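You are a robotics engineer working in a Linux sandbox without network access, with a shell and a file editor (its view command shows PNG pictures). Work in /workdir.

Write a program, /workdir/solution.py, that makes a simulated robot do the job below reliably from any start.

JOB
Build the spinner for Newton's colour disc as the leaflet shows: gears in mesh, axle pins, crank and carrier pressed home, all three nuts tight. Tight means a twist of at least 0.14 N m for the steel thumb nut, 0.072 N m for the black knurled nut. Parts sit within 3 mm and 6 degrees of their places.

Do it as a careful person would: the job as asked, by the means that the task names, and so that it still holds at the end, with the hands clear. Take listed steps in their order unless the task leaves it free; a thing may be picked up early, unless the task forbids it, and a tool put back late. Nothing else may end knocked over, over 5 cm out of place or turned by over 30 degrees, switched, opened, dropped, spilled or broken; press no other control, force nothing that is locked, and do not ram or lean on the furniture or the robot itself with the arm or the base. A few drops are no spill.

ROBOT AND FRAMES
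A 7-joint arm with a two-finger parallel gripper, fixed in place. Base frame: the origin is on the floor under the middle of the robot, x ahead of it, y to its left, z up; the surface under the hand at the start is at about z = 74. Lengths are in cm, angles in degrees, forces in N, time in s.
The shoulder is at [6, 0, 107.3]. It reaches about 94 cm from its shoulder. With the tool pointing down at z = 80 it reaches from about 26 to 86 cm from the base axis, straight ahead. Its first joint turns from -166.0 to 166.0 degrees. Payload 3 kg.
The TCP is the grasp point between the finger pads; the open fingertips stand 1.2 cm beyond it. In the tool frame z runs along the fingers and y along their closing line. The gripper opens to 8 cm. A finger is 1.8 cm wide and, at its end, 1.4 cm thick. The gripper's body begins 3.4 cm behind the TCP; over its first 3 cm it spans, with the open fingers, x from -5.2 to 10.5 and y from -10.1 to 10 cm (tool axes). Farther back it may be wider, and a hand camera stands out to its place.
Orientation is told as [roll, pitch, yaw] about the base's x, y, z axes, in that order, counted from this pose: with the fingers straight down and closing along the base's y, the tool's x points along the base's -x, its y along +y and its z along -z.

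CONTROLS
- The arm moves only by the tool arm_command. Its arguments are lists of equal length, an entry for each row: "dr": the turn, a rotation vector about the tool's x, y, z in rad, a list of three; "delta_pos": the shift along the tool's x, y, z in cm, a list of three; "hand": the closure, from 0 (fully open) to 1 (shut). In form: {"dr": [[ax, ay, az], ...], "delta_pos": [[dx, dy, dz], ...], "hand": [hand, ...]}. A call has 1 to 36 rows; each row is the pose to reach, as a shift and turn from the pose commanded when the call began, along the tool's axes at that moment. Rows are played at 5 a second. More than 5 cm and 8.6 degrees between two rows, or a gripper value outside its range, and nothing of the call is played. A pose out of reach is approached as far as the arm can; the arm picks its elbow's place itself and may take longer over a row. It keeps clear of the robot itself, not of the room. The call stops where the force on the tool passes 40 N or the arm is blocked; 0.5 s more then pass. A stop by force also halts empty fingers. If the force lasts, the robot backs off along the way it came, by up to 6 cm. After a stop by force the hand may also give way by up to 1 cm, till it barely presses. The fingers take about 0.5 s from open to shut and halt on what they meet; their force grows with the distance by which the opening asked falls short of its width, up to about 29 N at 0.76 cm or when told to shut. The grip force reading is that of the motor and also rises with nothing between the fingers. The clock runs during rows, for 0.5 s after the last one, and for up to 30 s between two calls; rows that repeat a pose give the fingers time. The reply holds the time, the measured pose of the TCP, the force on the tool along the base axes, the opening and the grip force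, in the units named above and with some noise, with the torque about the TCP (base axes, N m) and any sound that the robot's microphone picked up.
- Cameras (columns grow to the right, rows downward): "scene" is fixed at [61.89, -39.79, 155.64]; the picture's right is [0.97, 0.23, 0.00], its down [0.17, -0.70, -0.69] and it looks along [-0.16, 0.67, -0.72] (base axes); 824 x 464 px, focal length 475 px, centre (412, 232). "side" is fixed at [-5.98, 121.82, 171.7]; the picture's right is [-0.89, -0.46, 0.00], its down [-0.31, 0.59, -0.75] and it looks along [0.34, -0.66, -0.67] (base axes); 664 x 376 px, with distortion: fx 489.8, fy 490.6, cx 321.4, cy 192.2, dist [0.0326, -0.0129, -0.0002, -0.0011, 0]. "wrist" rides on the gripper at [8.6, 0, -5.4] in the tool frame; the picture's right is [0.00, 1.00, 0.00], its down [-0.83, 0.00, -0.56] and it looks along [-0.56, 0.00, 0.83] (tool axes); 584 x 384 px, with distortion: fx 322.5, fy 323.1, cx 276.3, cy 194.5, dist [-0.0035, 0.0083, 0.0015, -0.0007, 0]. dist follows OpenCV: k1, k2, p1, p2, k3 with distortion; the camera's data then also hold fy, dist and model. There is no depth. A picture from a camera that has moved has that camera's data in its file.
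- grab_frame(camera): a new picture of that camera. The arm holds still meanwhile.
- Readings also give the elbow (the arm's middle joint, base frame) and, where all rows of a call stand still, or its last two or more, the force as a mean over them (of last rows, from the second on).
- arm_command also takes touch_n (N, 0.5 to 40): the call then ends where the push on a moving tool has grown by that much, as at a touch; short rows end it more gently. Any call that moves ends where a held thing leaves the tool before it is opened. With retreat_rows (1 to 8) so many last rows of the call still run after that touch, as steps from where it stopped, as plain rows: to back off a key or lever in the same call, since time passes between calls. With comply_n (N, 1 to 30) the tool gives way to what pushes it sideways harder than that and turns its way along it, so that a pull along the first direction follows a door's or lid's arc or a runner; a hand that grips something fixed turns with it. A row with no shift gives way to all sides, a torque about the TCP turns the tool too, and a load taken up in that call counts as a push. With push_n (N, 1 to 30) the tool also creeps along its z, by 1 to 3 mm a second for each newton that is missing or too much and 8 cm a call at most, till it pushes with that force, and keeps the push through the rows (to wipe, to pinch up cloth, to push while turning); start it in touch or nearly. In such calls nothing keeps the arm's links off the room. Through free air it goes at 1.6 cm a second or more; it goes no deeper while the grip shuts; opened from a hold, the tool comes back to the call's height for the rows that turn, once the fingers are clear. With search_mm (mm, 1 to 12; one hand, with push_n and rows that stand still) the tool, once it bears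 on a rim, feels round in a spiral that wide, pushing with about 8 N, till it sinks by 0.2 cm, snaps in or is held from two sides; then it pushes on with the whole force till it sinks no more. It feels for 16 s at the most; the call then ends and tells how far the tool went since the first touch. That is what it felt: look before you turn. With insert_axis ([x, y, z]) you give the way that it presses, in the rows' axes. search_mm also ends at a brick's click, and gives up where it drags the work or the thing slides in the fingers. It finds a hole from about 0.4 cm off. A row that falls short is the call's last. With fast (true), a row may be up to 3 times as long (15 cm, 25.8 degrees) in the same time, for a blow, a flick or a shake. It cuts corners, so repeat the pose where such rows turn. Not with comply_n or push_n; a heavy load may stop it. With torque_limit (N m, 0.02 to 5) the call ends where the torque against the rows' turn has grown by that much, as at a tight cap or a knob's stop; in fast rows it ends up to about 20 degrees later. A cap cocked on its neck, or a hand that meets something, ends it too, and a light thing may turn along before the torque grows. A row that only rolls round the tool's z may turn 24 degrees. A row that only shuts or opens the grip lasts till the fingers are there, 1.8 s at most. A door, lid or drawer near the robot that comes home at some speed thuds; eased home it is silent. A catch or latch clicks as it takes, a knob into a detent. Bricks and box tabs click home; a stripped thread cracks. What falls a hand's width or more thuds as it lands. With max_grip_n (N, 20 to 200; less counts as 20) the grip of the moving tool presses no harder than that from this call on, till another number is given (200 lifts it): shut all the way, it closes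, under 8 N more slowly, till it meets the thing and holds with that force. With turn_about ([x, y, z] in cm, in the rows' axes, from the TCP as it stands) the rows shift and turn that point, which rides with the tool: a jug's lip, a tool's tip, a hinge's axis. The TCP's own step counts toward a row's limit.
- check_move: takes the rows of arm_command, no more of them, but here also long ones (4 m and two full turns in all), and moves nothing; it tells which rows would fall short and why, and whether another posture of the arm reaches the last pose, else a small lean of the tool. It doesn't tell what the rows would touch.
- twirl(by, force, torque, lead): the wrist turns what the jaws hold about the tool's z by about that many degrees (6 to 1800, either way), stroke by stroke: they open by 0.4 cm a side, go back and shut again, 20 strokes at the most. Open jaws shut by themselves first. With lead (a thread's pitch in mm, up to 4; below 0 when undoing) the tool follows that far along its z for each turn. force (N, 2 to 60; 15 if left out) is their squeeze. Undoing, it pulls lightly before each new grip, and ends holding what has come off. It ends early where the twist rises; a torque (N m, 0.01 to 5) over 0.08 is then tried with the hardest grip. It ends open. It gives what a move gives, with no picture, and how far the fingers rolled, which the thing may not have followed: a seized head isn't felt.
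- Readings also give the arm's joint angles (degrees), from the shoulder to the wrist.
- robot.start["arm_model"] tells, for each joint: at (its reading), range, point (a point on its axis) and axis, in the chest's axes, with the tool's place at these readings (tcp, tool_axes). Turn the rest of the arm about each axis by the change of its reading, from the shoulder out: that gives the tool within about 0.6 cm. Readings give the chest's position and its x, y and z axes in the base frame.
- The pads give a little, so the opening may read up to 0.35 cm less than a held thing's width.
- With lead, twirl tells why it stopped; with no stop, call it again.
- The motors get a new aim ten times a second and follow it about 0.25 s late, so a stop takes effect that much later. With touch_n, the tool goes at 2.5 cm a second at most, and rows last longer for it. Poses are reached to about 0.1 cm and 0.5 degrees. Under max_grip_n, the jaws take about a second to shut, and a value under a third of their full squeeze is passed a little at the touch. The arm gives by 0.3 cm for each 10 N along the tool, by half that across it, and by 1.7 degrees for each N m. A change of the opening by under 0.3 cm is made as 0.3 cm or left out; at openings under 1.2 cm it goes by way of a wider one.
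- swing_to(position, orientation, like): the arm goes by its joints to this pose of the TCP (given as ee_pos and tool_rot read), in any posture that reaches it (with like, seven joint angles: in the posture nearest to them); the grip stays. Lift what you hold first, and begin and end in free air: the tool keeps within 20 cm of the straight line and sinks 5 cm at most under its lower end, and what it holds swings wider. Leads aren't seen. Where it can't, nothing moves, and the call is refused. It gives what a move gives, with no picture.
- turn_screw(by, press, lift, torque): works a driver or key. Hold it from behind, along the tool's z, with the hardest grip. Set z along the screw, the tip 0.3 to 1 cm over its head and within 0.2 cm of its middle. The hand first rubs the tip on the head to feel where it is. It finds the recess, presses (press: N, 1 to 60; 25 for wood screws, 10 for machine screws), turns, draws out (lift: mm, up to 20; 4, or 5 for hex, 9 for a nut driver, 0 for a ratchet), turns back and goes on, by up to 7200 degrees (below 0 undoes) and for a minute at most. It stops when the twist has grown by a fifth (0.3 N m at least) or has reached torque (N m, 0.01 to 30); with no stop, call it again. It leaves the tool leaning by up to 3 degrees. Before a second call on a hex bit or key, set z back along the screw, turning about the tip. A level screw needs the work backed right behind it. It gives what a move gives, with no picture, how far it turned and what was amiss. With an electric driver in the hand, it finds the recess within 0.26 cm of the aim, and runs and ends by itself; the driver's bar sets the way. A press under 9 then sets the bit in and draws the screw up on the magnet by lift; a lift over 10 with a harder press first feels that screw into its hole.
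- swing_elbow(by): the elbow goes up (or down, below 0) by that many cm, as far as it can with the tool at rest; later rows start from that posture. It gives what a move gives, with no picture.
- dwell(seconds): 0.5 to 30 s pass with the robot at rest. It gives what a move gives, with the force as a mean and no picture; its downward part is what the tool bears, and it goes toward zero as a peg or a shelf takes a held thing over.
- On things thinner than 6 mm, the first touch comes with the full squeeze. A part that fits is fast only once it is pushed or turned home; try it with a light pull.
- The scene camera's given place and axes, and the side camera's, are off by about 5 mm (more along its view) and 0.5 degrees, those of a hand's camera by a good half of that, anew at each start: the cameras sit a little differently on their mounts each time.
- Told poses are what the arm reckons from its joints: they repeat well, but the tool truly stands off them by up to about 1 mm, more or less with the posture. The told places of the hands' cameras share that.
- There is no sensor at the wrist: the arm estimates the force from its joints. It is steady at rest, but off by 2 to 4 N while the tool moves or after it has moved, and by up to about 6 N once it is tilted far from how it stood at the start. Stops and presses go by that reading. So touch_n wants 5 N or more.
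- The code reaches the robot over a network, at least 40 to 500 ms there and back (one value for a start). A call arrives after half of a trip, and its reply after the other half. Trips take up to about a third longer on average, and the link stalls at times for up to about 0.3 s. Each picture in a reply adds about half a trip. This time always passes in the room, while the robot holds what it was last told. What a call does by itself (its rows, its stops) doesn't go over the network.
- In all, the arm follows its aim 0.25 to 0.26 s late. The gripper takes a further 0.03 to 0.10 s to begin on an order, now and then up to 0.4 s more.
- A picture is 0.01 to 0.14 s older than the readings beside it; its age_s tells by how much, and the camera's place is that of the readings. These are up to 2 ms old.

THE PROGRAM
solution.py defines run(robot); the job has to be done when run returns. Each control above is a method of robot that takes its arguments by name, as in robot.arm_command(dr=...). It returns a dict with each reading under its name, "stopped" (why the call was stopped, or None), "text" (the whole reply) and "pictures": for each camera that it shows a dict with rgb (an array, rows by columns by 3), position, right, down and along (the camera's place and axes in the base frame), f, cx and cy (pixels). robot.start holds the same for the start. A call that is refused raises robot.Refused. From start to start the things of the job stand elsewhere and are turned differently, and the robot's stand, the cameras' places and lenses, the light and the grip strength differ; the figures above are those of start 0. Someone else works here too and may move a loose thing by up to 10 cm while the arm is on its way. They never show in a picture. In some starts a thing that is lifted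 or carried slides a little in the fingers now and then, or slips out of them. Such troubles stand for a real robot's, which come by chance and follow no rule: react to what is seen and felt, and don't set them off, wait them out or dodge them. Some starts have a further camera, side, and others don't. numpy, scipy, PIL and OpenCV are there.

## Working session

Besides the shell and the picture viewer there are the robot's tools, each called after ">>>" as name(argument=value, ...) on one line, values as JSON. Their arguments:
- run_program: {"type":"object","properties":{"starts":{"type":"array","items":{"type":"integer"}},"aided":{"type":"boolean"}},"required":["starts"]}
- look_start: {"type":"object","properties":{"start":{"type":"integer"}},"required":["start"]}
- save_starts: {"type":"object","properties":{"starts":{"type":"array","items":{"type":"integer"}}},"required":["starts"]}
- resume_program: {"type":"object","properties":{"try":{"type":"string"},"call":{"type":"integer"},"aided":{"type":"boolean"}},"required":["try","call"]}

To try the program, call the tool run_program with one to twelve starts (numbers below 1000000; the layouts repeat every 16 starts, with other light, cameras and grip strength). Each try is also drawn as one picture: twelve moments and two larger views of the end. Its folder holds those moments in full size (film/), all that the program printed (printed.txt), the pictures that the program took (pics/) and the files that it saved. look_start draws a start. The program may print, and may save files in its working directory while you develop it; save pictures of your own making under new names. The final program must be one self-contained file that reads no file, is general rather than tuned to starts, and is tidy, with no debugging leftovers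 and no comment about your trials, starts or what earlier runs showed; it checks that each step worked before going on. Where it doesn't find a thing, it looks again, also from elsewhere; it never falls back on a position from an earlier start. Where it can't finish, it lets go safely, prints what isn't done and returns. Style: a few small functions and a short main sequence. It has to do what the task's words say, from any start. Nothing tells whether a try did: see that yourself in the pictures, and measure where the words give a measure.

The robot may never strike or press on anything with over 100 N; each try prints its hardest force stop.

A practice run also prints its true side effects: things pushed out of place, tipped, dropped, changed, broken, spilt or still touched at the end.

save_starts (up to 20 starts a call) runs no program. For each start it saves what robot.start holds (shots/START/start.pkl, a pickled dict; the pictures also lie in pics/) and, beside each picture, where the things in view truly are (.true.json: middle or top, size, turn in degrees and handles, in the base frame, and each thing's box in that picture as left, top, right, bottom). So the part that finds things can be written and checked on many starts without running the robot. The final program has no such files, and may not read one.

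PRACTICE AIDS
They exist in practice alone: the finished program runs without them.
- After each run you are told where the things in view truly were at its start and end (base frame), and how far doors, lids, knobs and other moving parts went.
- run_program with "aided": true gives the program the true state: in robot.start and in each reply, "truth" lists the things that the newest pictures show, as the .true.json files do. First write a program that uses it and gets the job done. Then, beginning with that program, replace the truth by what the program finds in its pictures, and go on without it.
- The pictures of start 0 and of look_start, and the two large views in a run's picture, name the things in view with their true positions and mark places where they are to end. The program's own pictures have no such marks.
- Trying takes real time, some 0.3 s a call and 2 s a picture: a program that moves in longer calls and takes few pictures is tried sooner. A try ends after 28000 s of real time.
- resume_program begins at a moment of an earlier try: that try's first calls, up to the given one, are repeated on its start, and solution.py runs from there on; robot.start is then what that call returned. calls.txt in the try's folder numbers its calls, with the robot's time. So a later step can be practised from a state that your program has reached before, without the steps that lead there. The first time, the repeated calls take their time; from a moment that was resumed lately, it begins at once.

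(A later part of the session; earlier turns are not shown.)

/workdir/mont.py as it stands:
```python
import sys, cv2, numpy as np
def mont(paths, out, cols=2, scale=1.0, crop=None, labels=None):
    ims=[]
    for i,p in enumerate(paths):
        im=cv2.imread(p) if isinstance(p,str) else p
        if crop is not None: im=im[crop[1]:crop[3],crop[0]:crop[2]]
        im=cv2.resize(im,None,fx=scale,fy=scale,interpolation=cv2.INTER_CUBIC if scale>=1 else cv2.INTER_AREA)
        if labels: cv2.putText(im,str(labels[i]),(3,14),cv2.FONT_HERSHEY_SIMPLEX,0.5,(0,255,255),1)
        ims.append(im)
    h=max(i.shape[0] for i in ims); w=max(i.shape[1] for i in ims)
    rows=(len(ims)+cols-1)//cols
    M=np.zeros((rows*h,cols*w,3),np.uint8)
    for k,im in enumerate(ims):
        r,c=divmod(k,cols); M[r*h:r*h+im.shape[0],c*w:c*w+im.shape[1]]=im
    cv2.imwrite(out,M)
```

```bash
cd /workdir && sed -n 1,420p src/d_job.py
```

```text
# ---------------------------------------------------------------- knowing where things are

LOOK_Z = TABLE_Z + 15.5     # the empty hand clears everything here
CARRY_Z = TABLE_Z + 20.0    # and here a held part does
NEAR_SIDE = 70.0            # a low hand within this distance from the shoulder stays clear of the leaflet
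FAINT = 0.26                # the score from which a face may be there
FOUND = 0.36                # from which it counts as seen where it is expected
SPOTTED = 0.40              # and where it is not
TRACKED = 0.45              # the share of a plate's outline from which it counts as seen


@dataclass
class Hold:
    """How a part sits in the fingers: ahead of the TCP and to its left, below it, and turned against the hand."""
    part: Part
    offset: np.ndarray
    below: float
    turn: float


@dataclass
class Find:
    """A part as it is seen resting on a floor."""
    face: Face
    floor: float
    place: np.ndarray
    score: float


class Bench:
    """What is known of the bench: the places of the plates and where each part is."""

    def __init__(self, robot):
        self.robot, self.arm = robot, Arm(robot)
        self.places = {}    # of the plates
        self.slid = {}      # how far the robot has slid each plate
        self.fitted = {}    # the parts on the base, and how far each stands over its seat
        self.strays = {}    # place and height of the parts that stand elsewhere than at home
        self.lost = {}      # where the parts that have to be searched for were last had
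        self.hold = None
        self.tried = []     # the places at which the hand has gone for a lost part
        self.doubts = []
        self.aside = 0.0    # how far to the left of the TCP the fingers meet
        self.mesh = 0.0     # the turn at which the next gear meshes

    def spot(self, plate, x, y):
        return np.r_[at(self.places[plate], [x, y, 0])[:2], self.places[plate][2]]

    def home_of(self, part):
        return self.spot(part.board, *part.home), BOARD_Z

    def seat_of(self, part):
        return self.spot(BASE, part.seat[0], 0), BASE_Z + part.seat[1]

    def where(self, part):
        if self.hold and part is self.hold.part:
            return held_at(self.arm, self.hold)
        return self.seat_of(part) if part in self.fitted else self.strays.get(part) or self.home_of(part)

    def at_home(self, part):
        return part not in [*self.fitted, *self.strays, *self.lost, self.hold and self.hold.part]

    def lose(self, part, position):
        self.fitted.pop(part, None)
        self.strays.pop(part, None)
        self.lost[part], self.hold = np.r_[position[:2], 0], None

    def floor_at(self, place):
        return max([TABLE_Z] + [plate.z for plate in PLATES if not plate.gap(self.places[plate], place[:2])])

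    def bodies(self, without=None):
        """The studs and the parts, as points on their cylinders."""
        known = [part for part in PARTS if part is not without and part not in self.lost]
        return solids(STUDS, self.places[BASE], BASE_Z) + [body for part in known for body in solids(part.bulk, *self.where(part))]

    def obstacles(self, without=None):
        """Points on the bodies and on the pegs that parts have left bare."""
        bare = [part for part in (*self.fitted, *self.strays, *self.lost) if part.bottom >= 0]
        pegs = [solids([(x, min(radius, 1), 0, 1.6) for x, radius, _, _ in part.bulk], *self.home_of(part)) for part in bare]
        return np.vstack(sum(pegs, self.bodies(without)))

    def patches(self, plate):
        """What a plate looks like from above, with the parts that are on it."""
        patches = list(plate.patches)
        for part in PARTS:
            if part in self.fitted and plate is BASE or self.at_home(part) and plate is part.board:
                x, y = (part.seat[0], 0) if plate is BASE else part.home
                patches += [(x + dx, y, radius, MOTLEY if radius > 4 else part.face.colour) for dx, radius, _, _ in part.bulk]
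        return patches

    def best_pose(self, poses, opening, without=None):
        """Of these poses (TCP, yaw, lean), the one that leaves the hand the most room, with little turning and near the first lean."""
        arm, obstacles = self.arm, self.obstacles(without)
        tops = np.vstack([at(self.places[plate], plate.top, plate.z) for plate in PLATES])
        table = GEAR_BOARD.top + TABLE_Z * UP

        def merit(pose):
            tcp, yaw, lean = pose
            floors = np.vstack([tops, table + tcp * [1, 1, 0]])
            points = np.vstack([obstacles, floors[np.linalg.norm((floors - tcp)[:, :2], axis=1) > 4]])
            points = np.vstack([points[np.linalg.norm(points - tcp, axis=1) < 20], tcp - 50 * UP])
            room = clearance(points, tcp, tool_axes(yaw, lean), opening)
            turn = arm.unwound(yaw, tcp) - arm.bearing(tcp) - np.mean(WRIST_TURNS)
            return 40 * min(room, 0.5) + 4 * min(room, 1.3) - abs(turn) / 100 - abs(lean - poses[0][2]) / 4
        return max((pose for pose in poses if arm.turns_to(pose[1], pose[0])), key=merit)

    def best_yaw(self, tcp, yaws, opening, without=None):
        return self.best_pose([(tcp, yaw, 0) for yaw in yaws], opening, without)[1]

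    def free_spots(self, part):
        """The spots (x, y, z) on the plates with the most room for setting a part down."""
        obstacles, rooms, spots = self.obstacles(part)[:, :2], [], []
        for plate, x, y in itertools.product(PLATES, range(-9, 10, 3), range(-10, 11, 2)):
            spots.append(np.r_[self.spot(plate, x, y)[:2], plate.z])
            room = min(np.linalg.norm(obstacles - spots[-1][:2], axis=1).min(), *(np.add(plate.half, 1) - np.abs([x, y])), 7)
            rooms.append(room - max(abs(self.arm.distance(spots[-1]) - NEAR_SIDE + 10) - 8, 0) / 2)
        return [spots[k] for k in np.argsort(rooms)[::-1][:8] if rooms[k] > max(rooms) - 1]


def look_at(arm, place, z=LOOK_Z, yaw=None, reach=REACH):
    """A picture with the hand over a place, or as near to it as the arm reaches."""
    bearing = arm.bearing(place)
    spot = arm.shoulder[:2] + np.clip(arm.distance(place), 36, reach) * heading(bearing)[:2]
    arm.hop(np.r_[spot, z], bearing if yaw is None else yaw, 0)
    return arm.look()


def overview(arm, bearing, distance=64):
    """A picture from high up of the table round a spot."""
    return look_at(arm, arm.shoulder + min(distance - 22, 60) * heading(bearing), TABLE_Z + 36)


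def survey(bench):
    """Finds the base and both boards, looking round from the bearing at which the fixed camera shows the base."""
    arm, best = bench.arm, {plate: (None, 0.0, None) for plate in PLATES}
    scene = View(bench.robot.start["pictures"]["scene"])
    first = arm.bearing(spot_plate(scene, BASE, BASE.patches, arm.shoulder, 110)[0])
    for turn in (30, 0, -30, -60, 60, 90, -90):
        view = overview(arm, np.clip(first + turn, -150, 150))
        for plate in PLATES:
            place, score = spot_plate(view, plate, bench.patches(plate), arm.shoulder + 65 * heading(arm.yaw), 45)
            if score > best[plate][1]:
                best[plate] = (place, score, view)
        apart = min(np.linalg.norm((best[a][0] - best[b][0])[:2]) for a, b in itertools.combinations(PLATES, 2))
        if turn < 0 and apart > 15 and min(score for _, score, _ in best.values()) > 0.55:
            break
    else:
        raise Trouble("the base and the two boards were not all found")
    bench.places = {plate: find_plate(view, plate, place, 2, 5)[0] for plate, (place, _, view) in best.items()}
    LOG("survey", turn, *[f"{bench.places[n]} {s:.2f}" for n, (p, s, _) in best.items()])


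def calibrate(bench):
    """Learns how the hand camera sits on its mount from turning and shifting it over the base."""
    arm = bench.arm
    for _ in range(3):
        place = bench.places[BASE]
        bearing = arm.bearing(place)
        views = [look_at(arm, place + aside * heading(bearing + 90), LOOK_Z + rise, bearing + turn)
                 for turn, aside, rise in ((-70, 0, 8), (-70, -5, 0), (20, 6, 0), (20, -6, 0), (110, 5, 0), (170, 0, 0), (110, 0, 8))]
        mount, place, error = fit_mount(views, find_plate(views[0], BASE, place, 3, 6)[0])
        shares = [find_plate(view, BASE, place, 0, 0)[1] for view in views]
        LOG("mount", mount[:3], np.degrees(mount[3:]), place, error, np.array(shares))
        if error < 0.3 and min(shares) > TRACKED:
            arm.mount, bench.places[BASE] = mount, place
            return
        seek_plate(bench, BASE)
    raise Trouble("the hand camera could not be calibrated on the base")


def track(bench, plate, view):
    """Brings a plate's place up to date from a view; tells whether it is still about there."""
    view = view.behind(bench.bodies())
    place, share = find_plate(view, plate, bench.places[plate], 0, 0)
    if share < 0.85:
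        place, share = max((place, share), find_plate(view, plate, bench.places[plate], 2, 3), key=lambda fit: fit[1])
    in_sight = view.share(plate.face.outline, place, plate.z)
    LOG("   ", plate.name, place - bench.places[plate], f"{share:.2f} of {in_sight:.2f}")
    if share > TRACKED and in_sight > 0.18:
        bench.places[plate] = place
    return bench.places[plate] is place


def open_view(bench, plate, view):
    """This view, or one from farther aside if the held part hides too much of a plate."""
    arm, view = bench.arm, view.behind(solids(bench.hold.part.bulk, *bench.where(bench.hold.part)))
    shifts = [np.zeros(3)] + [far * heading(angle) for far in (5, 9) for angle in range(0, 360, 30)]
    shift = max((s for s in shifts if arm.distance(arm.aim + s) < REACH + 1),
                key=lambda s: min(view.share(plate.face.outline, bench.places[plate] - s, plate.z), 0.55) - np.linalg.norm(s) / 50)
    if not shift.any():
        return view
    arm.hop(arm.aim + shift)
    return arm.look()


def seek_plate(bench, plate):
    """Finds a plate that has been moved."""
    arm, old = bench.arm, bench.places[plate]
    for turn in (0, 15, -15):
        view = overview(arm, arm.bearing(old) + turn, arm.distance(old))
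        place, score = spot_plate(view, plate, bench.patches(plate), old, 34, old[2] + np.arange(-44, 45, 4))
        bench.places[plate] = place
        bench.places[plate], share = find_plate(view.behind(bench.bodies()), plate, place, 3, 5)
        LOG("  SEEK", plate.name, bench.places[plate], bench.places[plate] - old, score, share)
        if share > TRACKED:
            return
    raise Trouble(f"the {plate.name} was not found again")


# ---------------------------------------------------------------- gripping and setting down

def take(arm, tcp, yaw, width, slack=1.2):
    """Comes down round a thing of a known width and grips it."""
    arm.open_to(width + slack)
    arm.hop(tcp + 4 * UP, yaw, 0)
    if not arm.move(tcp, step=0.5, touch_n=10):
        LOG("  BUMP", arm.position - tcp, arm.force, SAID(arm))
        raise Mishap("the hand met something on its way down")
    arm.settle(0.06)
    arm.grip(0)
    if not arm.holds(width):
        LOG("  MISS", arm.opening, SAID(arm))
        raise Mishap("the fingers missed their hold")


def scoop(arm, tcp, yaw, lean, width):
    """Grips a thing whose place is only roughly known, with the fingers just clear of what they touch on the way down."""
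    arm.open_to(width + 2)
    arm.hop(tcp + 4 * UP, yaw, lean)
    if not arm.move(tcp, step=0.3, touch_n=6):
        arm.move(np.r_[tcp[:2], arm.position[2] + 0.1])
    arm.settle(0.06)
    arm.grip(0)
    LOG("  scoop", arm.position - tcp, arm.opening, arm.force, f"yaw {yaw - arm.bearing(tcp):.0f} lean {lean}", SAID(arm))
    if arm.opening < 0.25:
        raise Mishap("the fingers missed their hold")


def release(arm, width):
    """Opens the fingers and draws them up."""
    arm.ease()
    arm.grip(width)
    arm.move(arm.aim + 4 * UP, step=1.5)
    arm.open_to(8)
    arm.hop(np.r_[arm.aim[:2], max(LOOK_Z, arm.aim[2] + 5)])


def lower(arm, goal):
    """Lowers the hand until it bears on something; gives how far it then is above the goal."""
    arm.move(np.r_[arm.aim[:2], goal[2] - 0.5], step=0.25, touch_n=7)
    LOG("  lower", arm.position - goal, arm.force, SAID(arm))
    return arm.position[2] - goal[2]


def feel_round(arm, width=3):
    """Feels for an opening under the held part, in a spiral so many mm wide; tells whether it found one."""
    arm.push(12, [arm.pose] * 4, search_mm=width)
    LOG("  search", arm.force, SAID(arm))
    return "sank" in (arm.reply["stopped"] or "")


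def enter(arm, goal, travel, width=3):
    """Lowers a held part until it has entered its seat; gives how far the hand then is above the goal."""
    for wider in (0, 2):
        gap = lower(arm, goal)
        if gap < travel - 0.4:
            return gap
        if feel_round(arm, width + wider):
            return lower(arm, goal)
        arm.move(goal + (gap + 0.4) * UP, step=0.3)
        arm.settle()
    raise Mishap("the part does not enter")


def set_down(bench, part, foot, leans):
    """Stands a held part in its hole or, if it has none, on a free spot; foot is the middle of its lower end in the tool's axes."""
    arm = bench.arm
    in_hole = part.bottom < 0
    spots = [np.r_[bench.home_of(part)[0][:2], BOARD_Z + part.bottom]] if in_hole else bench.free_spots(part)
    poses = [(spot - tool_axes(yaw, lean) @ foot, yaw, lean) for spot in spots
             for lean in (leans[:1] if in_hole else leans) for yaw in arm.bearing(spot) + np.arange(-60, 61, 15)]
    goal, yaw, lean = bench.best_pose([(np.r_[tcp[:2], max(tcp[2], BOARD_Z + 1.6)], *rest) for tcp, *rest in poses], part.width + 1.2, part)
    spot = goal + tool_axes(yaw, lean) @ foot
    arm.hop(goal + 4 * UP, yaw, lean, height=CARRY_Z + 4)
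    LOG("  set down", spot, f"yaw {yaw - arm.bearing(spot):.0f} lean {lean} of {leans[0]}", arm.position - goal, arm.opening, arm.reply["joint angles"])
    if arm.move(goal + 2.1 * UP, step=0.5, touch_n=8):
        arm.settle()
    bench.lose(part, spot)
    enter(arm, goal, 1.4, 5) if in_hole else lower(arm, goal)
    release(arm, part.width + 1.2)
    del bench.lost[part]
    if not in_hole:
        bench.strays[part] = (np.r_[spot[:2], 0], bench.floor_at(spot) - part.bottom)


def put_down(bench):
    hold = bench.hold
    set_down(bench, hold.part, np.r_[-hold.offset[0], hold.offset[1], hold.below - hold.part.bottom], [0])


# ---------------------------------------------------------------- getting back a part that has fallen or been moved

def best_find(views, poses, floors, centre, reach, yaws=None):
    finds = [Find(face, floor, *match_face(views, face, floor + lift, centre, reach, all_yaws(face) if yaws is None else yaws))
             for face, lift in poses for floor in floors]
    return max(finds, key=lambda find: find.score + 0.03 * (find.floor in (TABLE_Z, BOARD_Z, BASE_Z)))


def examine(bench, part, lead):
    """Looks at a spot from three sides; gives the pose of a part that agrees best with all three."""
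    arm, bodies, finds = bench.arm, bench.bodies(part), []
    views = [look_at(arm, lead, LOOK_Z + 2, arm.bearing(lead) + turn, NEAR_SIDE + 2).behind(bodies) for turn in (-75, 45, 165)]
    floors = TABLE_Z + np.array([0, 0.45, 0.9, 1.35, 1.8, 2.2, 2.7, 3.15, 3.6])
    for pose in part.poses:
        place = best_find(views, [pose], floors[[0, 3, 6]], lead, 3).place
        finds.append(best_find(views, [pose], floors, place, 1, yaws_of(pose[0], place[2], 4.5)))
    LOG("    examine", *[f"| {getattr(f.face, 'tip', 0)}: {f.place} +{f.floor - TABLE_Z:.2f} {f.score:.2f}" for f in finds], TRUTH(bench, part))
    return max(finds, key=lambda find: find.score)


def search(bench, part):
    """Looks for a part round the place where it was last had; a find that has led to nothing before counts for less."""
    arm, last, finds = bench.arm, bench.lost[part], []
    spots = [last] + [last + 17 * heading(arm.bearing(last) + angle) for angle in (180, 120, -120, 60, -60, 0)]
    for turn, spot in itertools.product((0, 90), spots):
        yaw = arm.bearing(spot) + turn
        view = look_at(arm, spot - 4 * heading(yaw), CARRY_Z, yaw, NEAR_SIDE + 2).behind(bench.bodies(part))
        for _ in range(3):
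            seen = [at(find.place, ring(1.5, 0.5)[:, :3], find.floor) for find in finds]
            lead = best_find([view.behind(seen)], part.poses, (TABLE_Z, BOARD_Z + 0.25), spot, 14)
            LOG("  SEARCH", part.name, spot[:2], getattr(lead.face, "tip", 0), lead.floor, lead.place, lead.score)
            if lead.score < FAINT or arm.distance(lead.place) > REACH + 2:
                break
            find = examine(bench, part, lead.place)
            find.score -= 0.08 * sum(np.linalg.norm((place - find.place)[:2]) < 2 for place in bench.tried)
            if find.score > SPOTTED:
                return find
            finds.append(find)
    if max([0] + [find.score for find in finds]) < FAINT:
        raise Trouble(f"the {part.name} was not found")
    return max(finds, key=lambda find: find.score)


def lay_out(bench, part, find):
    """Moves a part as it lies to a free spot, turned so that the leaning hand can come at it; gives how it lies there."""
    arm, fallen = bench.arm, find.face is not part.face
    height = max(find.face.z if fallen else part.grip_z - part.bottom, FINGERTIP + 0.1)
    tcp = np.r_[find.place[:2], find.floor + height]
    yaw = bench.best_yaw(tcp, find.place[2] + np.array([0, 180]) if fallen else grip_yaws(part, find.place[2]), part.width + 2, part)
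    scoop(arm, tcp - 0.5 * fallen * UP, yaw, 0, part.width)
    poses = [(spot + 1.6 * UP + (part.top - part.bottom) / 6 * heading(along), along, 45 * fallen)
             for spot in bench.free_spots(part) for along in arm.bearing(spot) + np.arange(100, 181, 20)]
    tcp, along, _ = bench.best_pose(poses, part.width + 2, part)
    goal = tcp + (height - 1.6) * UP
    arm.hop(goal + 2 * UP, along + yaw - find.place[2], height=CARRY_Z)
    LOG("  lay", goal, along - arm.bearing(tcp), arm.opening)
    lower(arm, goal)
    release(arm, arm.opening + 2)
    bench.lose(part, goal)
    return examine(bench, part, goal)


def stand_up(bench, part, find):
    """Takes a fallen part near its top with the hand leaning, and leans the hand over the other way to stand it up."""
    arm, face, lean = bench.arm, find.face, 45
    tcp = at(find.place, face.laid(max(face.grip, part.top - 1.5) * UP), find.floor)
    tcp[2] = max(tcp[2], find.floor + 1.62)
    scoop(arm, tcp, find.place[2], lean, part.width)
    foot = (at(find.place, face.laid(part.bottom * UP), find.floor) - arm.position) @ tool_axes(arm.yaw, lean)
    set_down(bench, part, np.r_[foot[0], bench.aside, foot[2]], lean - face.tip + np.arange(0, 21, 5))


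def recover(bench, part):
    """Finds a lost part and leaves it standing at a known place."""
    find = search(bench, part)
    bench.tried.append(find.place)
    at_home = find.face is part.face and np.linalg.norm((find.place - bench.home_of(part)[0])[:2]) < 0.5
    if not at_home and (find.face is not part.face or abs(find.floor - bench.floor_at(find.place)) > 0.55):
        find = lay_out(bench, part, find)
        if find.score < FAINT:
            raise Mishap("the part is not where it was laid")
    if find.face is not part.face:
        return stand_up(bench, part, find)
    del bench.lost[part]
    if not at_home:
        bench.strays[part] = (find.place, bench.floor_at(find.place) - part.bottom)


# ---------------------------------------------------------------- sliding the base and the boards

def slide(bench, plate, way):
    """Slides a plate over the table by its nearest stud or peg, with the fingers closing along the way."""
    arm = bench.arm
    x, y, width, z = min(plate.handles, key=lambda handle: arm.distance(bench.spot(plate, *handle[:2])))
    tcp = np.r_[bench.spot(plate, x, y)[:2], plate.z + z]
    yaw = bench.best_yaw(tcp, np.degrees(np.arctan2(way[1], way[0])) + np.array([90, -90]), width + 2)
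    if not track(bench, plate, look_at(arm, tcp, LOOK_Z, yaw)):
        return seek_plate(bench, plate)
    before = bench.places[plate]
    tcp[:2] = bench.spot(plate, x, y)[:2]
    take(arm, tcp, yaw, width, 2.0)
    arm.move(tcp + [*way, 0], step=0.5)
    LOG("  slid", plate.name, way, arm.position - tcp, arm.force, arm.opening, SAID(arm))
    bench.places[plate] = before + (arm.position - tcp) * [1, 1, 0]
    release(arm, width + 2)
    seek_plate(bench, plate)
    bench.slid[plate] = bench.slid.get(plate, 0) + (bench.places[plate] - before)[:2]


def bring_near(bench, plate, spots):
    """Slides a plate by the shortest free way until these spots (x, y) on it are within reach."""
    arm = bench.arm

    def farthest(way):
        return max(arm.distance(bench.spot(plate, *spot)[:2] + way) for spot in spots)

    def free(way):
        others = [at(bench.places[other], other.top) for other in PLATES if other is not plate]
```

```bash
cd /workdir && sed -n 421,810p src/d_job.py
```

```text
        points = np.vstack(others + [at(place, ring(2, 0)[:, :3]) for place, _ in bench.strays.values()])[:, :2]
        return all(plate.gap(bench.places[plate] + [*(way * part), 0], points) > 0.8 * part for part in (0.5, 1))
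    for _ in range(4):
        if farthest(0) <= REACH:
            return
        inward = arm.bearing(bench.places[plate]) + 180
        ways = (length * heading(inward + turn)[:2] for length in np.arange(1.5, 22, 0.5) for turn in (0, 15, -15, 30, -30, 45, -45, 60, -60))
        way = next((way for way in ways if farthest(way) < REACH - 1.5 and free(way)), None)
        if way is None:
            break
        slide(bench, plate, way)
    raise Trouble(f"the {plate.name} could not be brought within reach")


def put_back(bench):
    for plate in (GEAR_BOARD, NUT_BOARD):
        for _ in range(3):
            if np.linalg.norm(bench.slid.get(plate, 0)) > 3:
                slide(bench, plate, -bench.slid[plate])


# ---------------------------------------------------------------- fetching a part

def grip_yaws(part, yaw):
    """The hand's yaws at which a part that is turned so can be gripped."""
    return yaw + np.arange(0, 360, {BRIDGE: 180, CRANK: 180, BLUE_GEAR: 30, YELLOW_GEAR: 30}.get(part, 15))


def locate(bench, part):
    """Looks at a loose part from above, and searches for it if need be; gives its exact place and height."""
    arm, misses = bench.arm, 0
    for _ in range(8):
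        if part in bench.lost:
            recover(bench, part)
        at_home = bench.at_home(part)
        if at_home and arm.distance(bench.where(part)[0]) > REACH:
            bring_near(bench, part.board, [p.home for p in PARTS if p.board is part.board and bench.at_home(p)])
        place, z = bench.where(part)
        yaw = bench.best_yaw(np.r_[place[:2], z + part.grip_z], grip_yaws(part, place[2]), part.width + 1.2, part)
        view = look_at(arm, place, max(LOOK_Z, z + 11), yaw + 90 * (misses % 2) * np.sign(wrap(arm.bearing(place) + 44 - yaw)))
        if at_home and not track(bench, part.board, view):
            seek_plate(bench, part.board)
            continue
        place, z = bench.where(part)
        found, score = find_face(view.behind([] if at_home else bench.bodies(part)), part.face, z, place, 0.35 if at_home else 1.2)
        LOG(" ", part.name, "seen", found - place, f"{score:.2f} yaw {arm.yaw - arm.bearing(place):.0f}")
        if score > (FAINT if misses % 2 else FOUND):
            return found if part.face.period else np.r_[found[:2], place[2]], z
        misses += 1
        if misses % 2 == 0:
            bench.lose(part, place)
    raise Trouble(f"the {part.name} was not found")


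def take_stock(bench):
    """Looks over both boards, and finds the parts that are missing from them."""
    for board in (NUT_BOARD, GEAR_BOARD):
        view = look_at(bench.arm, bench.spot(board, 0, -8), CARRY_Z + 2)
        if not track(bench, board, view):
            seek_plate(bench, board)
        for part in PARTS:
            place, z = bench.where(part)
            if part.board is board and part.home[1] < 0 and bench.arm.distance(place) < REACH:
                score = match_face([view], part.face, z, place, 0.4, yaws_of(part.face, place[2], 15))[1]
                LOG("  stock", part.name, score)
                if score < 0.2:
                    locate(bench, part)


def mesh_yaw(bench, part):
    """The turn at which a gear's tooth points into a gap of the pinion that it is to mesh with."""
    mate, face = MATES[part]
    view = look_at(bench.arm, bench.seat_of(mate)[0], LOOK_Z, bench.arm.yaw)
    seat, z = bench.seat_of(mate)
    found, score = find_face(view, face, z, seat, 0.4)
    LOG("  mate", found[:2] - seat[:2], wrap(found[2] - seat[2] + 15, 30), score)
    return -wrap(found[2] - seat[2] + 15, 30) * 12 / 28


def grasp(bench, part, place, z):
    """Grips a part that stands at a place and height."""
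    arm = bench.arm
    tcp = np.r_[place[:2], z + max(part.grip_z, (part.bottom + FINGERTIP + 0.1) * (part in bench.strays))]
    yaw = bench.best_yaw(tcp, grip_yaws(part, place[2]), part.width + 1.2, part)
    take(arm, tcp - bench.aside * heading(yaw + 90), yaw, part.width)
    ahead = (place[:2] - arm.position[:2]) @ heading(yaw)[:2]
    bench.hold = Hold(part, np.array([ahead, bench.aside]), arm.position[2] - z, place[2] - yaw)
    LOG("  grip", arm.opening, arm.force, bench.hold)


def pick(bench, part):
    arm = bench.arm
    if part in MATES:
        bench.mesh = mesh_yaw(bench, part)
    grasp(bench, part, *locate(bench, part))
    bench.strays.pop(part, None)
    bench.tried.clear()
    if not arm.move(arm.aim + 2.2 * UP, step=0.6):
        raise Mishap("the part could not be lifted: " + arm.reply["stopped"])


def held_at(arm, hold):
    """The place and height of a held part."""
    yaw = arm.reply["tool_rot"][2]
    return np.r_[arm.position[:2] + turned(hold.offset, yaw), yaw + hold.turn], arm.position[2] - hold.below


def check_hold(bench, view):
    """Sees how the part sits in the fingers by now; tells whether it could be made out."""
    arm, hold, part = bench.arm, bench.hold, bench.hold.part
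    if not arm.holds(part.width):
        raise Mishap("the part has left the fingers")
    place, z = held_at(arm, hold)
    rise, found, score = find_rise(view, part.face, z, place, np.arange(0.15, -0.5, -0.15), 2 * (part in MATES))
    shift = turned(found[:2] - place[:2], -arm.yaw)
    LOG("  in hand", shift + hold.offset * [0, 1], f"rise {rise:.2f} turn {found[2] - place[2] if part.face.period else 0:.2f} score {score:.2f} open {arm.opening}")
    if score < FOUND or part in PINS:
        return False
    hold.below -= rise
    hold.offset[1] += shift[1]
    hold.turn += found[2] - place[2] if part in MATES else 0
    bench.aside += (hold.offset[1] - bench.aside) / 3
    return True


def carry_low(bench, seat):
    """Carries the held part up to the side of the base, no higher than it has to be to clear what is on the way."""
    arm, part = bench.arm, bench.hold.part
    way = list(itertools.takewhile(lambda p: BASE.gap(bench.places[BASE], p) > 4, np.linspace(arm.aim[:2], seat[:2], 30)))
    if len(way) > 5:
        points = bench.obstacles(part)
        apart = np.linalg.norm(points[:, None, :2] - way, axis=2).min(1)
        size = max(2.5, *(abs(x) + radius for x, radius, _, _ in part.bulk))
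        under_part = points[apart < size + 2, 2].max(initial=BOARD_Z + 1.8) + part.top - part.bottom + FINGERTIP + 1
        z = max(under_part, points[apart < 13, 2].max(initial=0) - 1.5, arm.aim[2])
        arm.hop(np.r_[way[-1], min(z, CARRY_Z)], arm.yaw + arm.bearing(way[-1]) - arm.bearing(arm.aim))


def present(bench, part):
    """Brings a part to just over its seat; gives the TCP's place when it is home."""
    if not bench.hold:
        bring_near(bench, BASE, [(-STUD_X, 0), (STUD_X, 0)])
        pick(bench, part)
        carry_low(bench, bench.seat_of(part)[0])
    arm, hold = bench.arm, bench.hold
    for _ in range(3):
        seat, z = bench.seat_of(part)
        yaws = [seat[2] - hold.turn] if part is CRANK and arm.turns_to(seat[2] - hold.turn, seat) else grip_yaws(part, seat[2])
        yaw = bench.best_yaw(np.r_[seat[:2], z + hold.below], yaws, part.width + 1.2, part)
        arm.hop(np.r_[seat[:2], CARRY_Z], yaw, 0)
        view = arm.look()
        seen = check_hold(bench, view)
        if track(bench, BASE, open_view(bench, BASE, view)):
            break
        seek_plate(bench, BASE)
    seat, z = bench.seat_of(part)
    if part in MATES or part is BRIDGE:
        yaw += wrap(seat[2] + bench.mesh * (part in MATES) - yaw - hold.turn, part.face.period)
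    goal = np.r_[seat[:2] - turned(hold.offset, yaw), z + hold.below]
    arm.hop(goal + (part.travel + 2.5) * UP, yaw)
    if arm.move(goal + (part.travel + (0.4 if seen else 1.0)) * UP, step=0.5, touch_n=8):
        arm.settle()
    return goal


def grip_anew(bench, part):
    """Grips a part that is on its seat but not home; gives the TCP's place when it is home."""
    (seat, z), rise = bench.seat_of(part), bench.fitted[part]
    if part is CRANK:
        seat[2] += crank_turn(bench)
    bench.lose(part, seat)
    grasp(bench, part, seat, z + rise)
    del bench.lost[part]
    return np.r_[bench.arm.aim[:2], z + bench.hold.below]


# ---------------------------------------------------------------- joining; each way tells whether the part was felt to go home

def press(arm, force):
    """Presses down, and gives way to what pushes the hand aside."""
    arm.push(force, [arm.pose + np.r_[arm.force[:2] * GIVE * (arm.force[2] > 10), 0, 0, 0]] * 7)


def wiggle(arm, angle):
    arm.push(6, [arm.pose + [0, 0, 0, angle * np.sin(a), 0] for a in np.linspace(0, 2 * np.pi, 17)])
    LOG("  wiggle", arm.force, SAID(arm))


def slide_on(arm, part, goal):
    """Lowers a held part onto its seat, feeling for the way where it catches."""
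    gap = enter(arm, goal, part.travel)
    for attempt in range(4):
        if gap < 0.3:
            break
        if part in MATES and gap < 1.2 or part is BRIDGE and attempt % 2:
            wiggle(arm, 1.5 if part is BRIDGE else 7)
        elif not feel_round(arm):
            arm.move(goal + (gap + 0.1) * UP, step=0.3)
        gap = lower(arm, goal)
    if part in BUSHES:
        press(arm, 12)
        press(arm, 25)
        gap = arm.position[2] - goal[2]
        LOG("  bush press", arm.position - goal, arm.force, SAID(arm))
    return abs(gap) < 0.3 and arm.holds(part.width)


def press_on(arm, part, goal):
    """Enters a held part into a tight fit and presses it until it snaps home."""
    enter(arm, goal, part.travel)
    for force in (15, 25, 30, 30, 30, 30):
        press(arm, force)
        LOG("  press", force, arm.position - goal, arm.force, SAID(arm))
        if "snap" in arm.heard:
            return True
    return False


def screw_on(arm, part, goal):
    """Screws a thumb nut down until it has twice in a row withstood more than the twist that it needs."""
    enter(arm, goal, part.travel)
    tight = 0
    for _ in range(7):
        why = arm.twirl(by=1800, force=25, torque=0.22, lead=1.0)
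        LOG("  twirl", arm.position - goal, arm.force, SAID(arm))
        tight = tight + 1 if "rose to the torque" in why else 0
        if tight == 2 or "nothing" in why:
            break
        arm.move(np.r_[arm.aim[:2], max(arm.aim[2], goal[2])])
    return tight == 2


def wind_back(arm, part, spot, force):
    """Lets go of a nut, rolls the hand back for a full stroke, grips the nut anew and bears down on it."""
    arm.ease()
    arm.grip(part.width + 0.8)
    arm.move(spot)
    arm.roll(arm.bearing(spot) + WRIST_TURNS[1] - 12 - arm.yaw)
    arm.settle(0.06)
    arm.grip(0)
    if not arm.holds(part.width):
        raise Mishap("the nut has left its stud")
    arm.push(force, [arm.pose] * 4)


def screw_on_spindle(arm, part, goal):
    """Screws the black nut down and tightens it. The spindle would turn along, so the hand brakes it by bearing on the nut."""
    enter(arm, goal, part.travel)
    spot = np.r_[arm.aim[:2], goal[2] + 0.1]
    for _ in range(10):
        wind_back(arm, part, spot, 10)
        arm.roll(-264, push_n=10)
        LOG("  stroke", arm.position - goal, arm.force, SAID(arm))
    for aside in (0.3, 0.4, 0.5):
        wind_back(arm, part, spot, 30)
        arm.push(30, [arm.pose + np.r_[aside * heading(arm.bearing(spot)), 0, 0]] * 4)
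        arm.roll(-90, step=4, push_n=30, torque_limit=0.4)
        LOG("  loaded", arm.position - goal, arm.force, arm.reply["wrist_torque"], SAID(arm))
        held = [not arm.roll(-18, step=3, push_n=30, torque_limit=0.12) for _ in range(4)]
        LOG("  held", held, arm.force, arm.heard)
        arm.move(np.r_[spot[:2], arm.aim[2]], step=0.2)
        if sum(held) >= 3:
            return True
    return False


JOINS = {**dict.fromkeys([*PINS, CRANK, CARRIER], press_on), **dict.fromkeys(THUMB_NUTS, screw_on), BLACK_NUT: screw_on_spindle}


# ---------------------------------------------------------------- the steps of the job

def inspect(bench, part, gap):
    """How far over its seat a part is seen to stand, which can't be much more than the gap that was felt; and the score."""
    view = bench.arm.look()
    track(bench, BASE, view)
    seat, z = bench.seat_of(part)
    seat[2] += 180 * (part is CRANK and abs(wrap(bench.arm.yaw + bench.turn - seat[2])) > 90)
    rises = np.arange(-0.15, np.clip(gap, 0, 3) + 0.6, 0.15)
    rise, found, score = find_rise(view, part.face, z, seat, rises, 15 if part in (*MATES, DISC_SPINDLE, CRANK) else 2)
    LOG("  seated", turned(found[:2] - seat[:2], -bench.arm.yaw), f"rise {rise:.2f} score {score:.2f}")
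    return rise, score


def fit(bench, part):
    """Joins a part, and checks by feel and by sight that it is home."""
    arm, again = bench.arm, part in bench.fitted
    goal = grip_anew(bench, part) if again else present(bench, part)
    felt_home = JOINS.get(part, slide_on)(arm, part, goal)
    gap = arm.position[2] - goal[2]
    bench.turn, bench.hold, bench.fitted[part] = bench.hold.turn, None, gap
    release(arm, part.width + 1.2)
    rise, score = inspect(bench, part, gap)
    bench.fitted[part] = rise if score > FOUND else max(gap, 0)
    if felt_home and (again or bench.fitted[part] < 0.3):
        return
    if score < FAINT - 0.05 and not felt_home:
        bench.lose(part, goal)
    elif again and gap < 0.2:
        return bench.doubts.append(f"the {part.name} is on its seat, but was not felt to be fast")
    raise Mishap(f"the {part.name} is not home")


def crank_turn(bench):
    """How far the crank is turned from the way that the leaflet shows."""
    view = look_at(bench.arm, bench.seat_of(CRANK)[0], CARRY_Z, bench.arm.bearing(bench.seat_of(CRANK)[0]) + 44)
    track(bench, BASE, view)
    seat, z = bench.seat_of(CRANK)
    place, score = match_face([view], CRANK.face, z, seat, 0.25, seat[2] + np.arange(-180, 180, 2))
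    LOG("  crank", place - seat, score)
    return place[2] - seat[2] if score > FAINT else 0.0


def set_crank(bench):
    """Turns the crank back by what tightening the black nut has turned it."""
    arm = bench.arm
    for _ in range(3):
        turn = crank_turn(bench)
        if abs(turn) < 3:
            return
        seat, z = bench.seat_of(CRANK)
        tcp, back = np.r_[seat[:2], z + CRANK.grip_z], np.clip(-turn, -100, 100)
        yaws = [yaw for yaw in grip_yaws(CRANK, seat[2] + turn) if abs(arm.unwound(yaw, tcp) + back - arm.bearing(tcp) - 44) < 144]
        take(arm, tcp, bench.best_yaw(tcp, yaws, CRANK.width + 1.2, CRANK), CRANK.width)
        arm.roll(back, step=3, torque_limit=0.8)
        LOG("  turned", arm.force, SAID(arm))
        release(arm, CRANK.width + 1.2)


def back_off(bench, start_over):
    """Gets the hand clear after a mishap; a part that it still has is kept, or put down to start over."""
    arm, shut = bench.arm, bench.arm.hand == 1
    if bench.hold and arm.holds(bench.hold.part.width):
        arm.move(np.r_[arm.aim[:2], max(arm.aim[2], CARRY_Z)], step=1.0)
        return put_down(bench) if start_over else None
    for part in [bench.hold.part] if bench.hold else list(bench.lost) * shut:
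        bench.lose(part, arm.position)
    release(arm, min(arm.opening + 1.2, 8))


def persist(step, bench, *what):
    """Does a step, and tries it anew after a mishap."""
    last = None
    for attempt in range(8):
        try:
            if last:
                back_off(bench, attempt % 3 == 0)
            return step(bench, *what)
        except Mishap as mishap:
            LOG("  MISHAP", mishap, bench.arm.position, bench.arm.opening, SAID(bench.arm))
            last = mishap
    raise Trouble(last)


def assemble(bench):
    for part in PARTS:
        if part not in bench.fitted:
            persist(fit, bench, part)
    persist(set_crank, bench)


def leave(bench):
    """Puts down what the hand still has, slides the boards back and lifts the hand clear."""
    if bench.hold or bench.arm.hand == 1:
        back_off(bench, True)
    put_back(bench)
    overview(bench.arm, bench.arm.bearing(bench.places.get(BASE, bench.arm.aim)))


def run(robot):
    bench = Bench(robot)
    try:
        survey(bench)
        calibrate(bench)
        persist(take_stock, bench)
        assemble(bench)
    except Trouble as trouble:
        LOG("NOT DONE", trouble)
        print(f"Not done: {trouble}. Still to fit:", ", ".join(part.name for part in PARTS if part not in bench.fitted) or "nothing")
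    try:
        persist(leave, bench)
    except Trouble as trouble:
        print(f"The bench is not tidy: {trouble}.")
    for doubt in bench.doubts:
        print(f"Not sure: {doubt}.")
    LOG("END", bench.doubts, SAID(bench.arm))
```

```bash
cd /workdir; cat dv.py; cat t10.py; cat t11.py
```

```text
"""dev: loads the model + vision code"""
import json,glob,cv2,numpy as np,pickle
src=''.join(open(f'/workdir/src/{n}.py').read() for n in ('a_model','b_vision','c_arm','d_job'))
def LOG(*a): print(*a)
def TRUTH(*a): return ""
exec(compile(src,'sol','exec'),globals())
np.set_printoptions(precision=2,suppress=True,linewidth=200)
from mont import mont
def pic(png):
    c=json.load(open(png.replace('.png','.json'))); c['rgb']=cv2.imread(png)[:,:,::-1].copy(); return c
def P(run,n,cam='wrist'): return glob.glob(f'/workdir/runs/{run}*/pics/{int(n):03d}_{cam}.png')[0]
def state(run,call=None):
    fs=sorted(glob.glob(f'/workdir/runs/{run}*/state_*.pkl'))
    return pickle.load(open(fs[0] if call is None else [f for f in fs if int(f[-8:-4])==call][0],'rb'))
def V(run,n,mount=None):
    return View(pic(P(run,n)),state(run)['arm']['mount'] if mount is None else mount)
def tcp_of(v):
    A=v.told_axes; C=np.array([[0,1,0],[-0.8315,0,-0.5556],[-0.5556,0,0.8315]]).T
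    T=A@C.T; return v.told_origin-T@np.array([8.6,0,-5.4]),T
def draw(v,items,scale=2,gain=1.0):
    im=cv2.resize(np.clip(v.image[:,:,::-1]*gain,0,255).astype(np.uint8),None,fx=scale,fy=scale,interpolation=cv2.INTER_CUBIC)
    for pts,col in items:
        for u in v.pixels(pts):
            cv2.circle(im,(int(round((u[0]+.5)*scale-.5)),int(round((u[1]+.5)*scale-.5))),1,col,-1)
    return im
def PC(run, call):
    """the picture taken at the last grab_frame up to this call"""
    d=glob.glob(f'/workdir/runs/{run}*')[0]
    g=[int(l.split()[0]) for l in open(d+'/calls.txt') if l.split()[-1]=='grab_frame']
    fs=sorted(glob.glob(d+'/pics/*_wrist.png'), key=lambda f:int(f.split('/')[-1].split('_')[0]))[1:]
    return [f for c,f in zip(g,fs) if c<=call][-1]
def VC(run, call):
    return View(pic(PC(run,call)), state(run)['arm']['mount'])
def crop(im, c, h, scale):
    x,y=int(c[0]),int(c[1]); im=cv2.copyMakeBorder(im,h,h,h,h,cv2.BORDER_CONSTANT)
    return cv2.resize(im[y:y+2*h,x:x+2*h],None,fx=scale,fy=scale,interpolation=cv2.INTER_CUBIC)
def wview(f, mount, opening):
    v=View(pic(f),mount); tcp,T=tcp_of(v)
    corners=[np.array(list(itertools.product(*finger.T))) for finger in hand_boxes(opening)[:2]]
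    return v.behind([tcp+(p*[1,s,1])@T.T for p in corners for s in (-1,1)])
from dv import *
import dataclasses,collections,sys
from multiprocessing import Pool
cv2.setNumThreads(1)
S=pickle.load(open('set.pkl','rb'))
def one(e):
    kind,k,f,mount,place,z,op=e; part=PARTS[k]; v=wview(f,mount,op); r=[]
    for face in (dataclasses.replace(part.face,skirt=None),part.face):
        if kind=='home':
            p,s=find_face(v,face,z,place,1.2); r.append((np.linalg.norm((p-place)[:2]),s))
        else:
            rises=np.arange(0.15,-1.6,-0.15) if kind=='hand' else np.arange(-0.15,2.1,0.15)
            rise,p,s=find_rise(v,face,z,place,rises,(2*(part in MATES)) if kind=='hand' else 15 if part in (*MATES,DISC_SPINDLE) else 2); r.append((rise,s))
    return (part.name,kind),r
if __name__=='__main__':
    seen=collections.Counter(); T=[]
    for e in S[::-1]:
        key=(PARTS[e[1]].name,e[0]); seen[key]+=1
        if seen[key]<=12 and PARTS[e[1]].face.skirt is not None: T.append(e)
    R=collections.defaultdict(list)
    for key,r in Pool(2).map(one,T): R[key].append(r)
    for key in sorted(R):
        a=np.array(R[key]); 
        print(f'{key[0]:13s} {key[1]} n={len(a):2d} ', ' | '.join(f'bad {int((abs(a[:,i,0])>0.3).sum())} med {np.median(a[:,i,0]):5.2f} sd {1.48*np.median(abs(a[:,i,0]-np.median(a[:,i,0]))):.2f} score {a[:,i,1].min():.2f}/{np.median(a[:,i,1]):.2f}' for i in (0,1)))
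from dv import *
import time,sys
# lying things with known rough places
def views(run, near, r=14):
    m=state(run)['arm']['mount'] if glob.glob(f'runs/{run}*/state_*.pkl') else None
    if m is None:
        l=[x for x in open(f'runs/{run}/log.txt') if x.startswith('mount')][0]
        import re; n=[float(x) for x in re.findall(r'-?\d+\.\d*',l)[:6]]; m=np.r_[n[:3],np.radians(n[3:])]
    out=[]
    for f in sorted(glob.glob(f'runs/{run}/pics/*_wrist.png'))[1:]:
        v=wview(f,m,8.0); tcp,T=tcp_of(v)
        if np.linalg.norm(tcp[:2]-near)<r and tcp[2]<100 and T[2,2]<-0.99 and v.sees(v.pixels([[*near,75]]),25)[0]: out.append((f,v,tcp))
    return out
cases=[('014_start12',(10.2,66.0),DISC_SPINDLE,100,5.2,TABLE_Z),('014_start15',(21.0,45.2),DISC_SPINDLE,100,5.2,TABLE_Z),('014_start11',(44.6,51.8),DISC_SPINDLE,100,5.2,TABLE_Z)]
ims=[]
for run,near,part,tip,grip,z in cases:
    vs=views(run,np.array(near))[:4]
    for f,v,tcp in vs:
        res=[]
        for g in (0.55,0.75,1.0):
            globals()['GLEAM']=g; import dv; dv.GLEAM=g
            face=Fallen(part,tip,grip); t=time.time()
            pl,sc=match_face(v,face,z,np.r_[near,0],3.5,np.arange(0,360,6))
            pl2,sc2=match_face(v,face,z,np.r_[tcp[:2],0],14,np.arange(0,360,6))
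            res.append(f"{pl} {sc:.2f} | wide {np.linalg.norm(pl2[:2]-pl[:2]):.1f} {sc2:.2f}")
        print(f[5:16],f[-13:-10],*res,round(time.time()-t,1))
        o=v.outline(face,pl,z); im=draw(v,[(at(pl,o[:,:3],z),(0,0,255))],scale=3)
        ims.append(crop(im,v.pixels([[*near,75]])[0]*3,220,0.8))
mont(ims,'v/m.png',cols=4)
```

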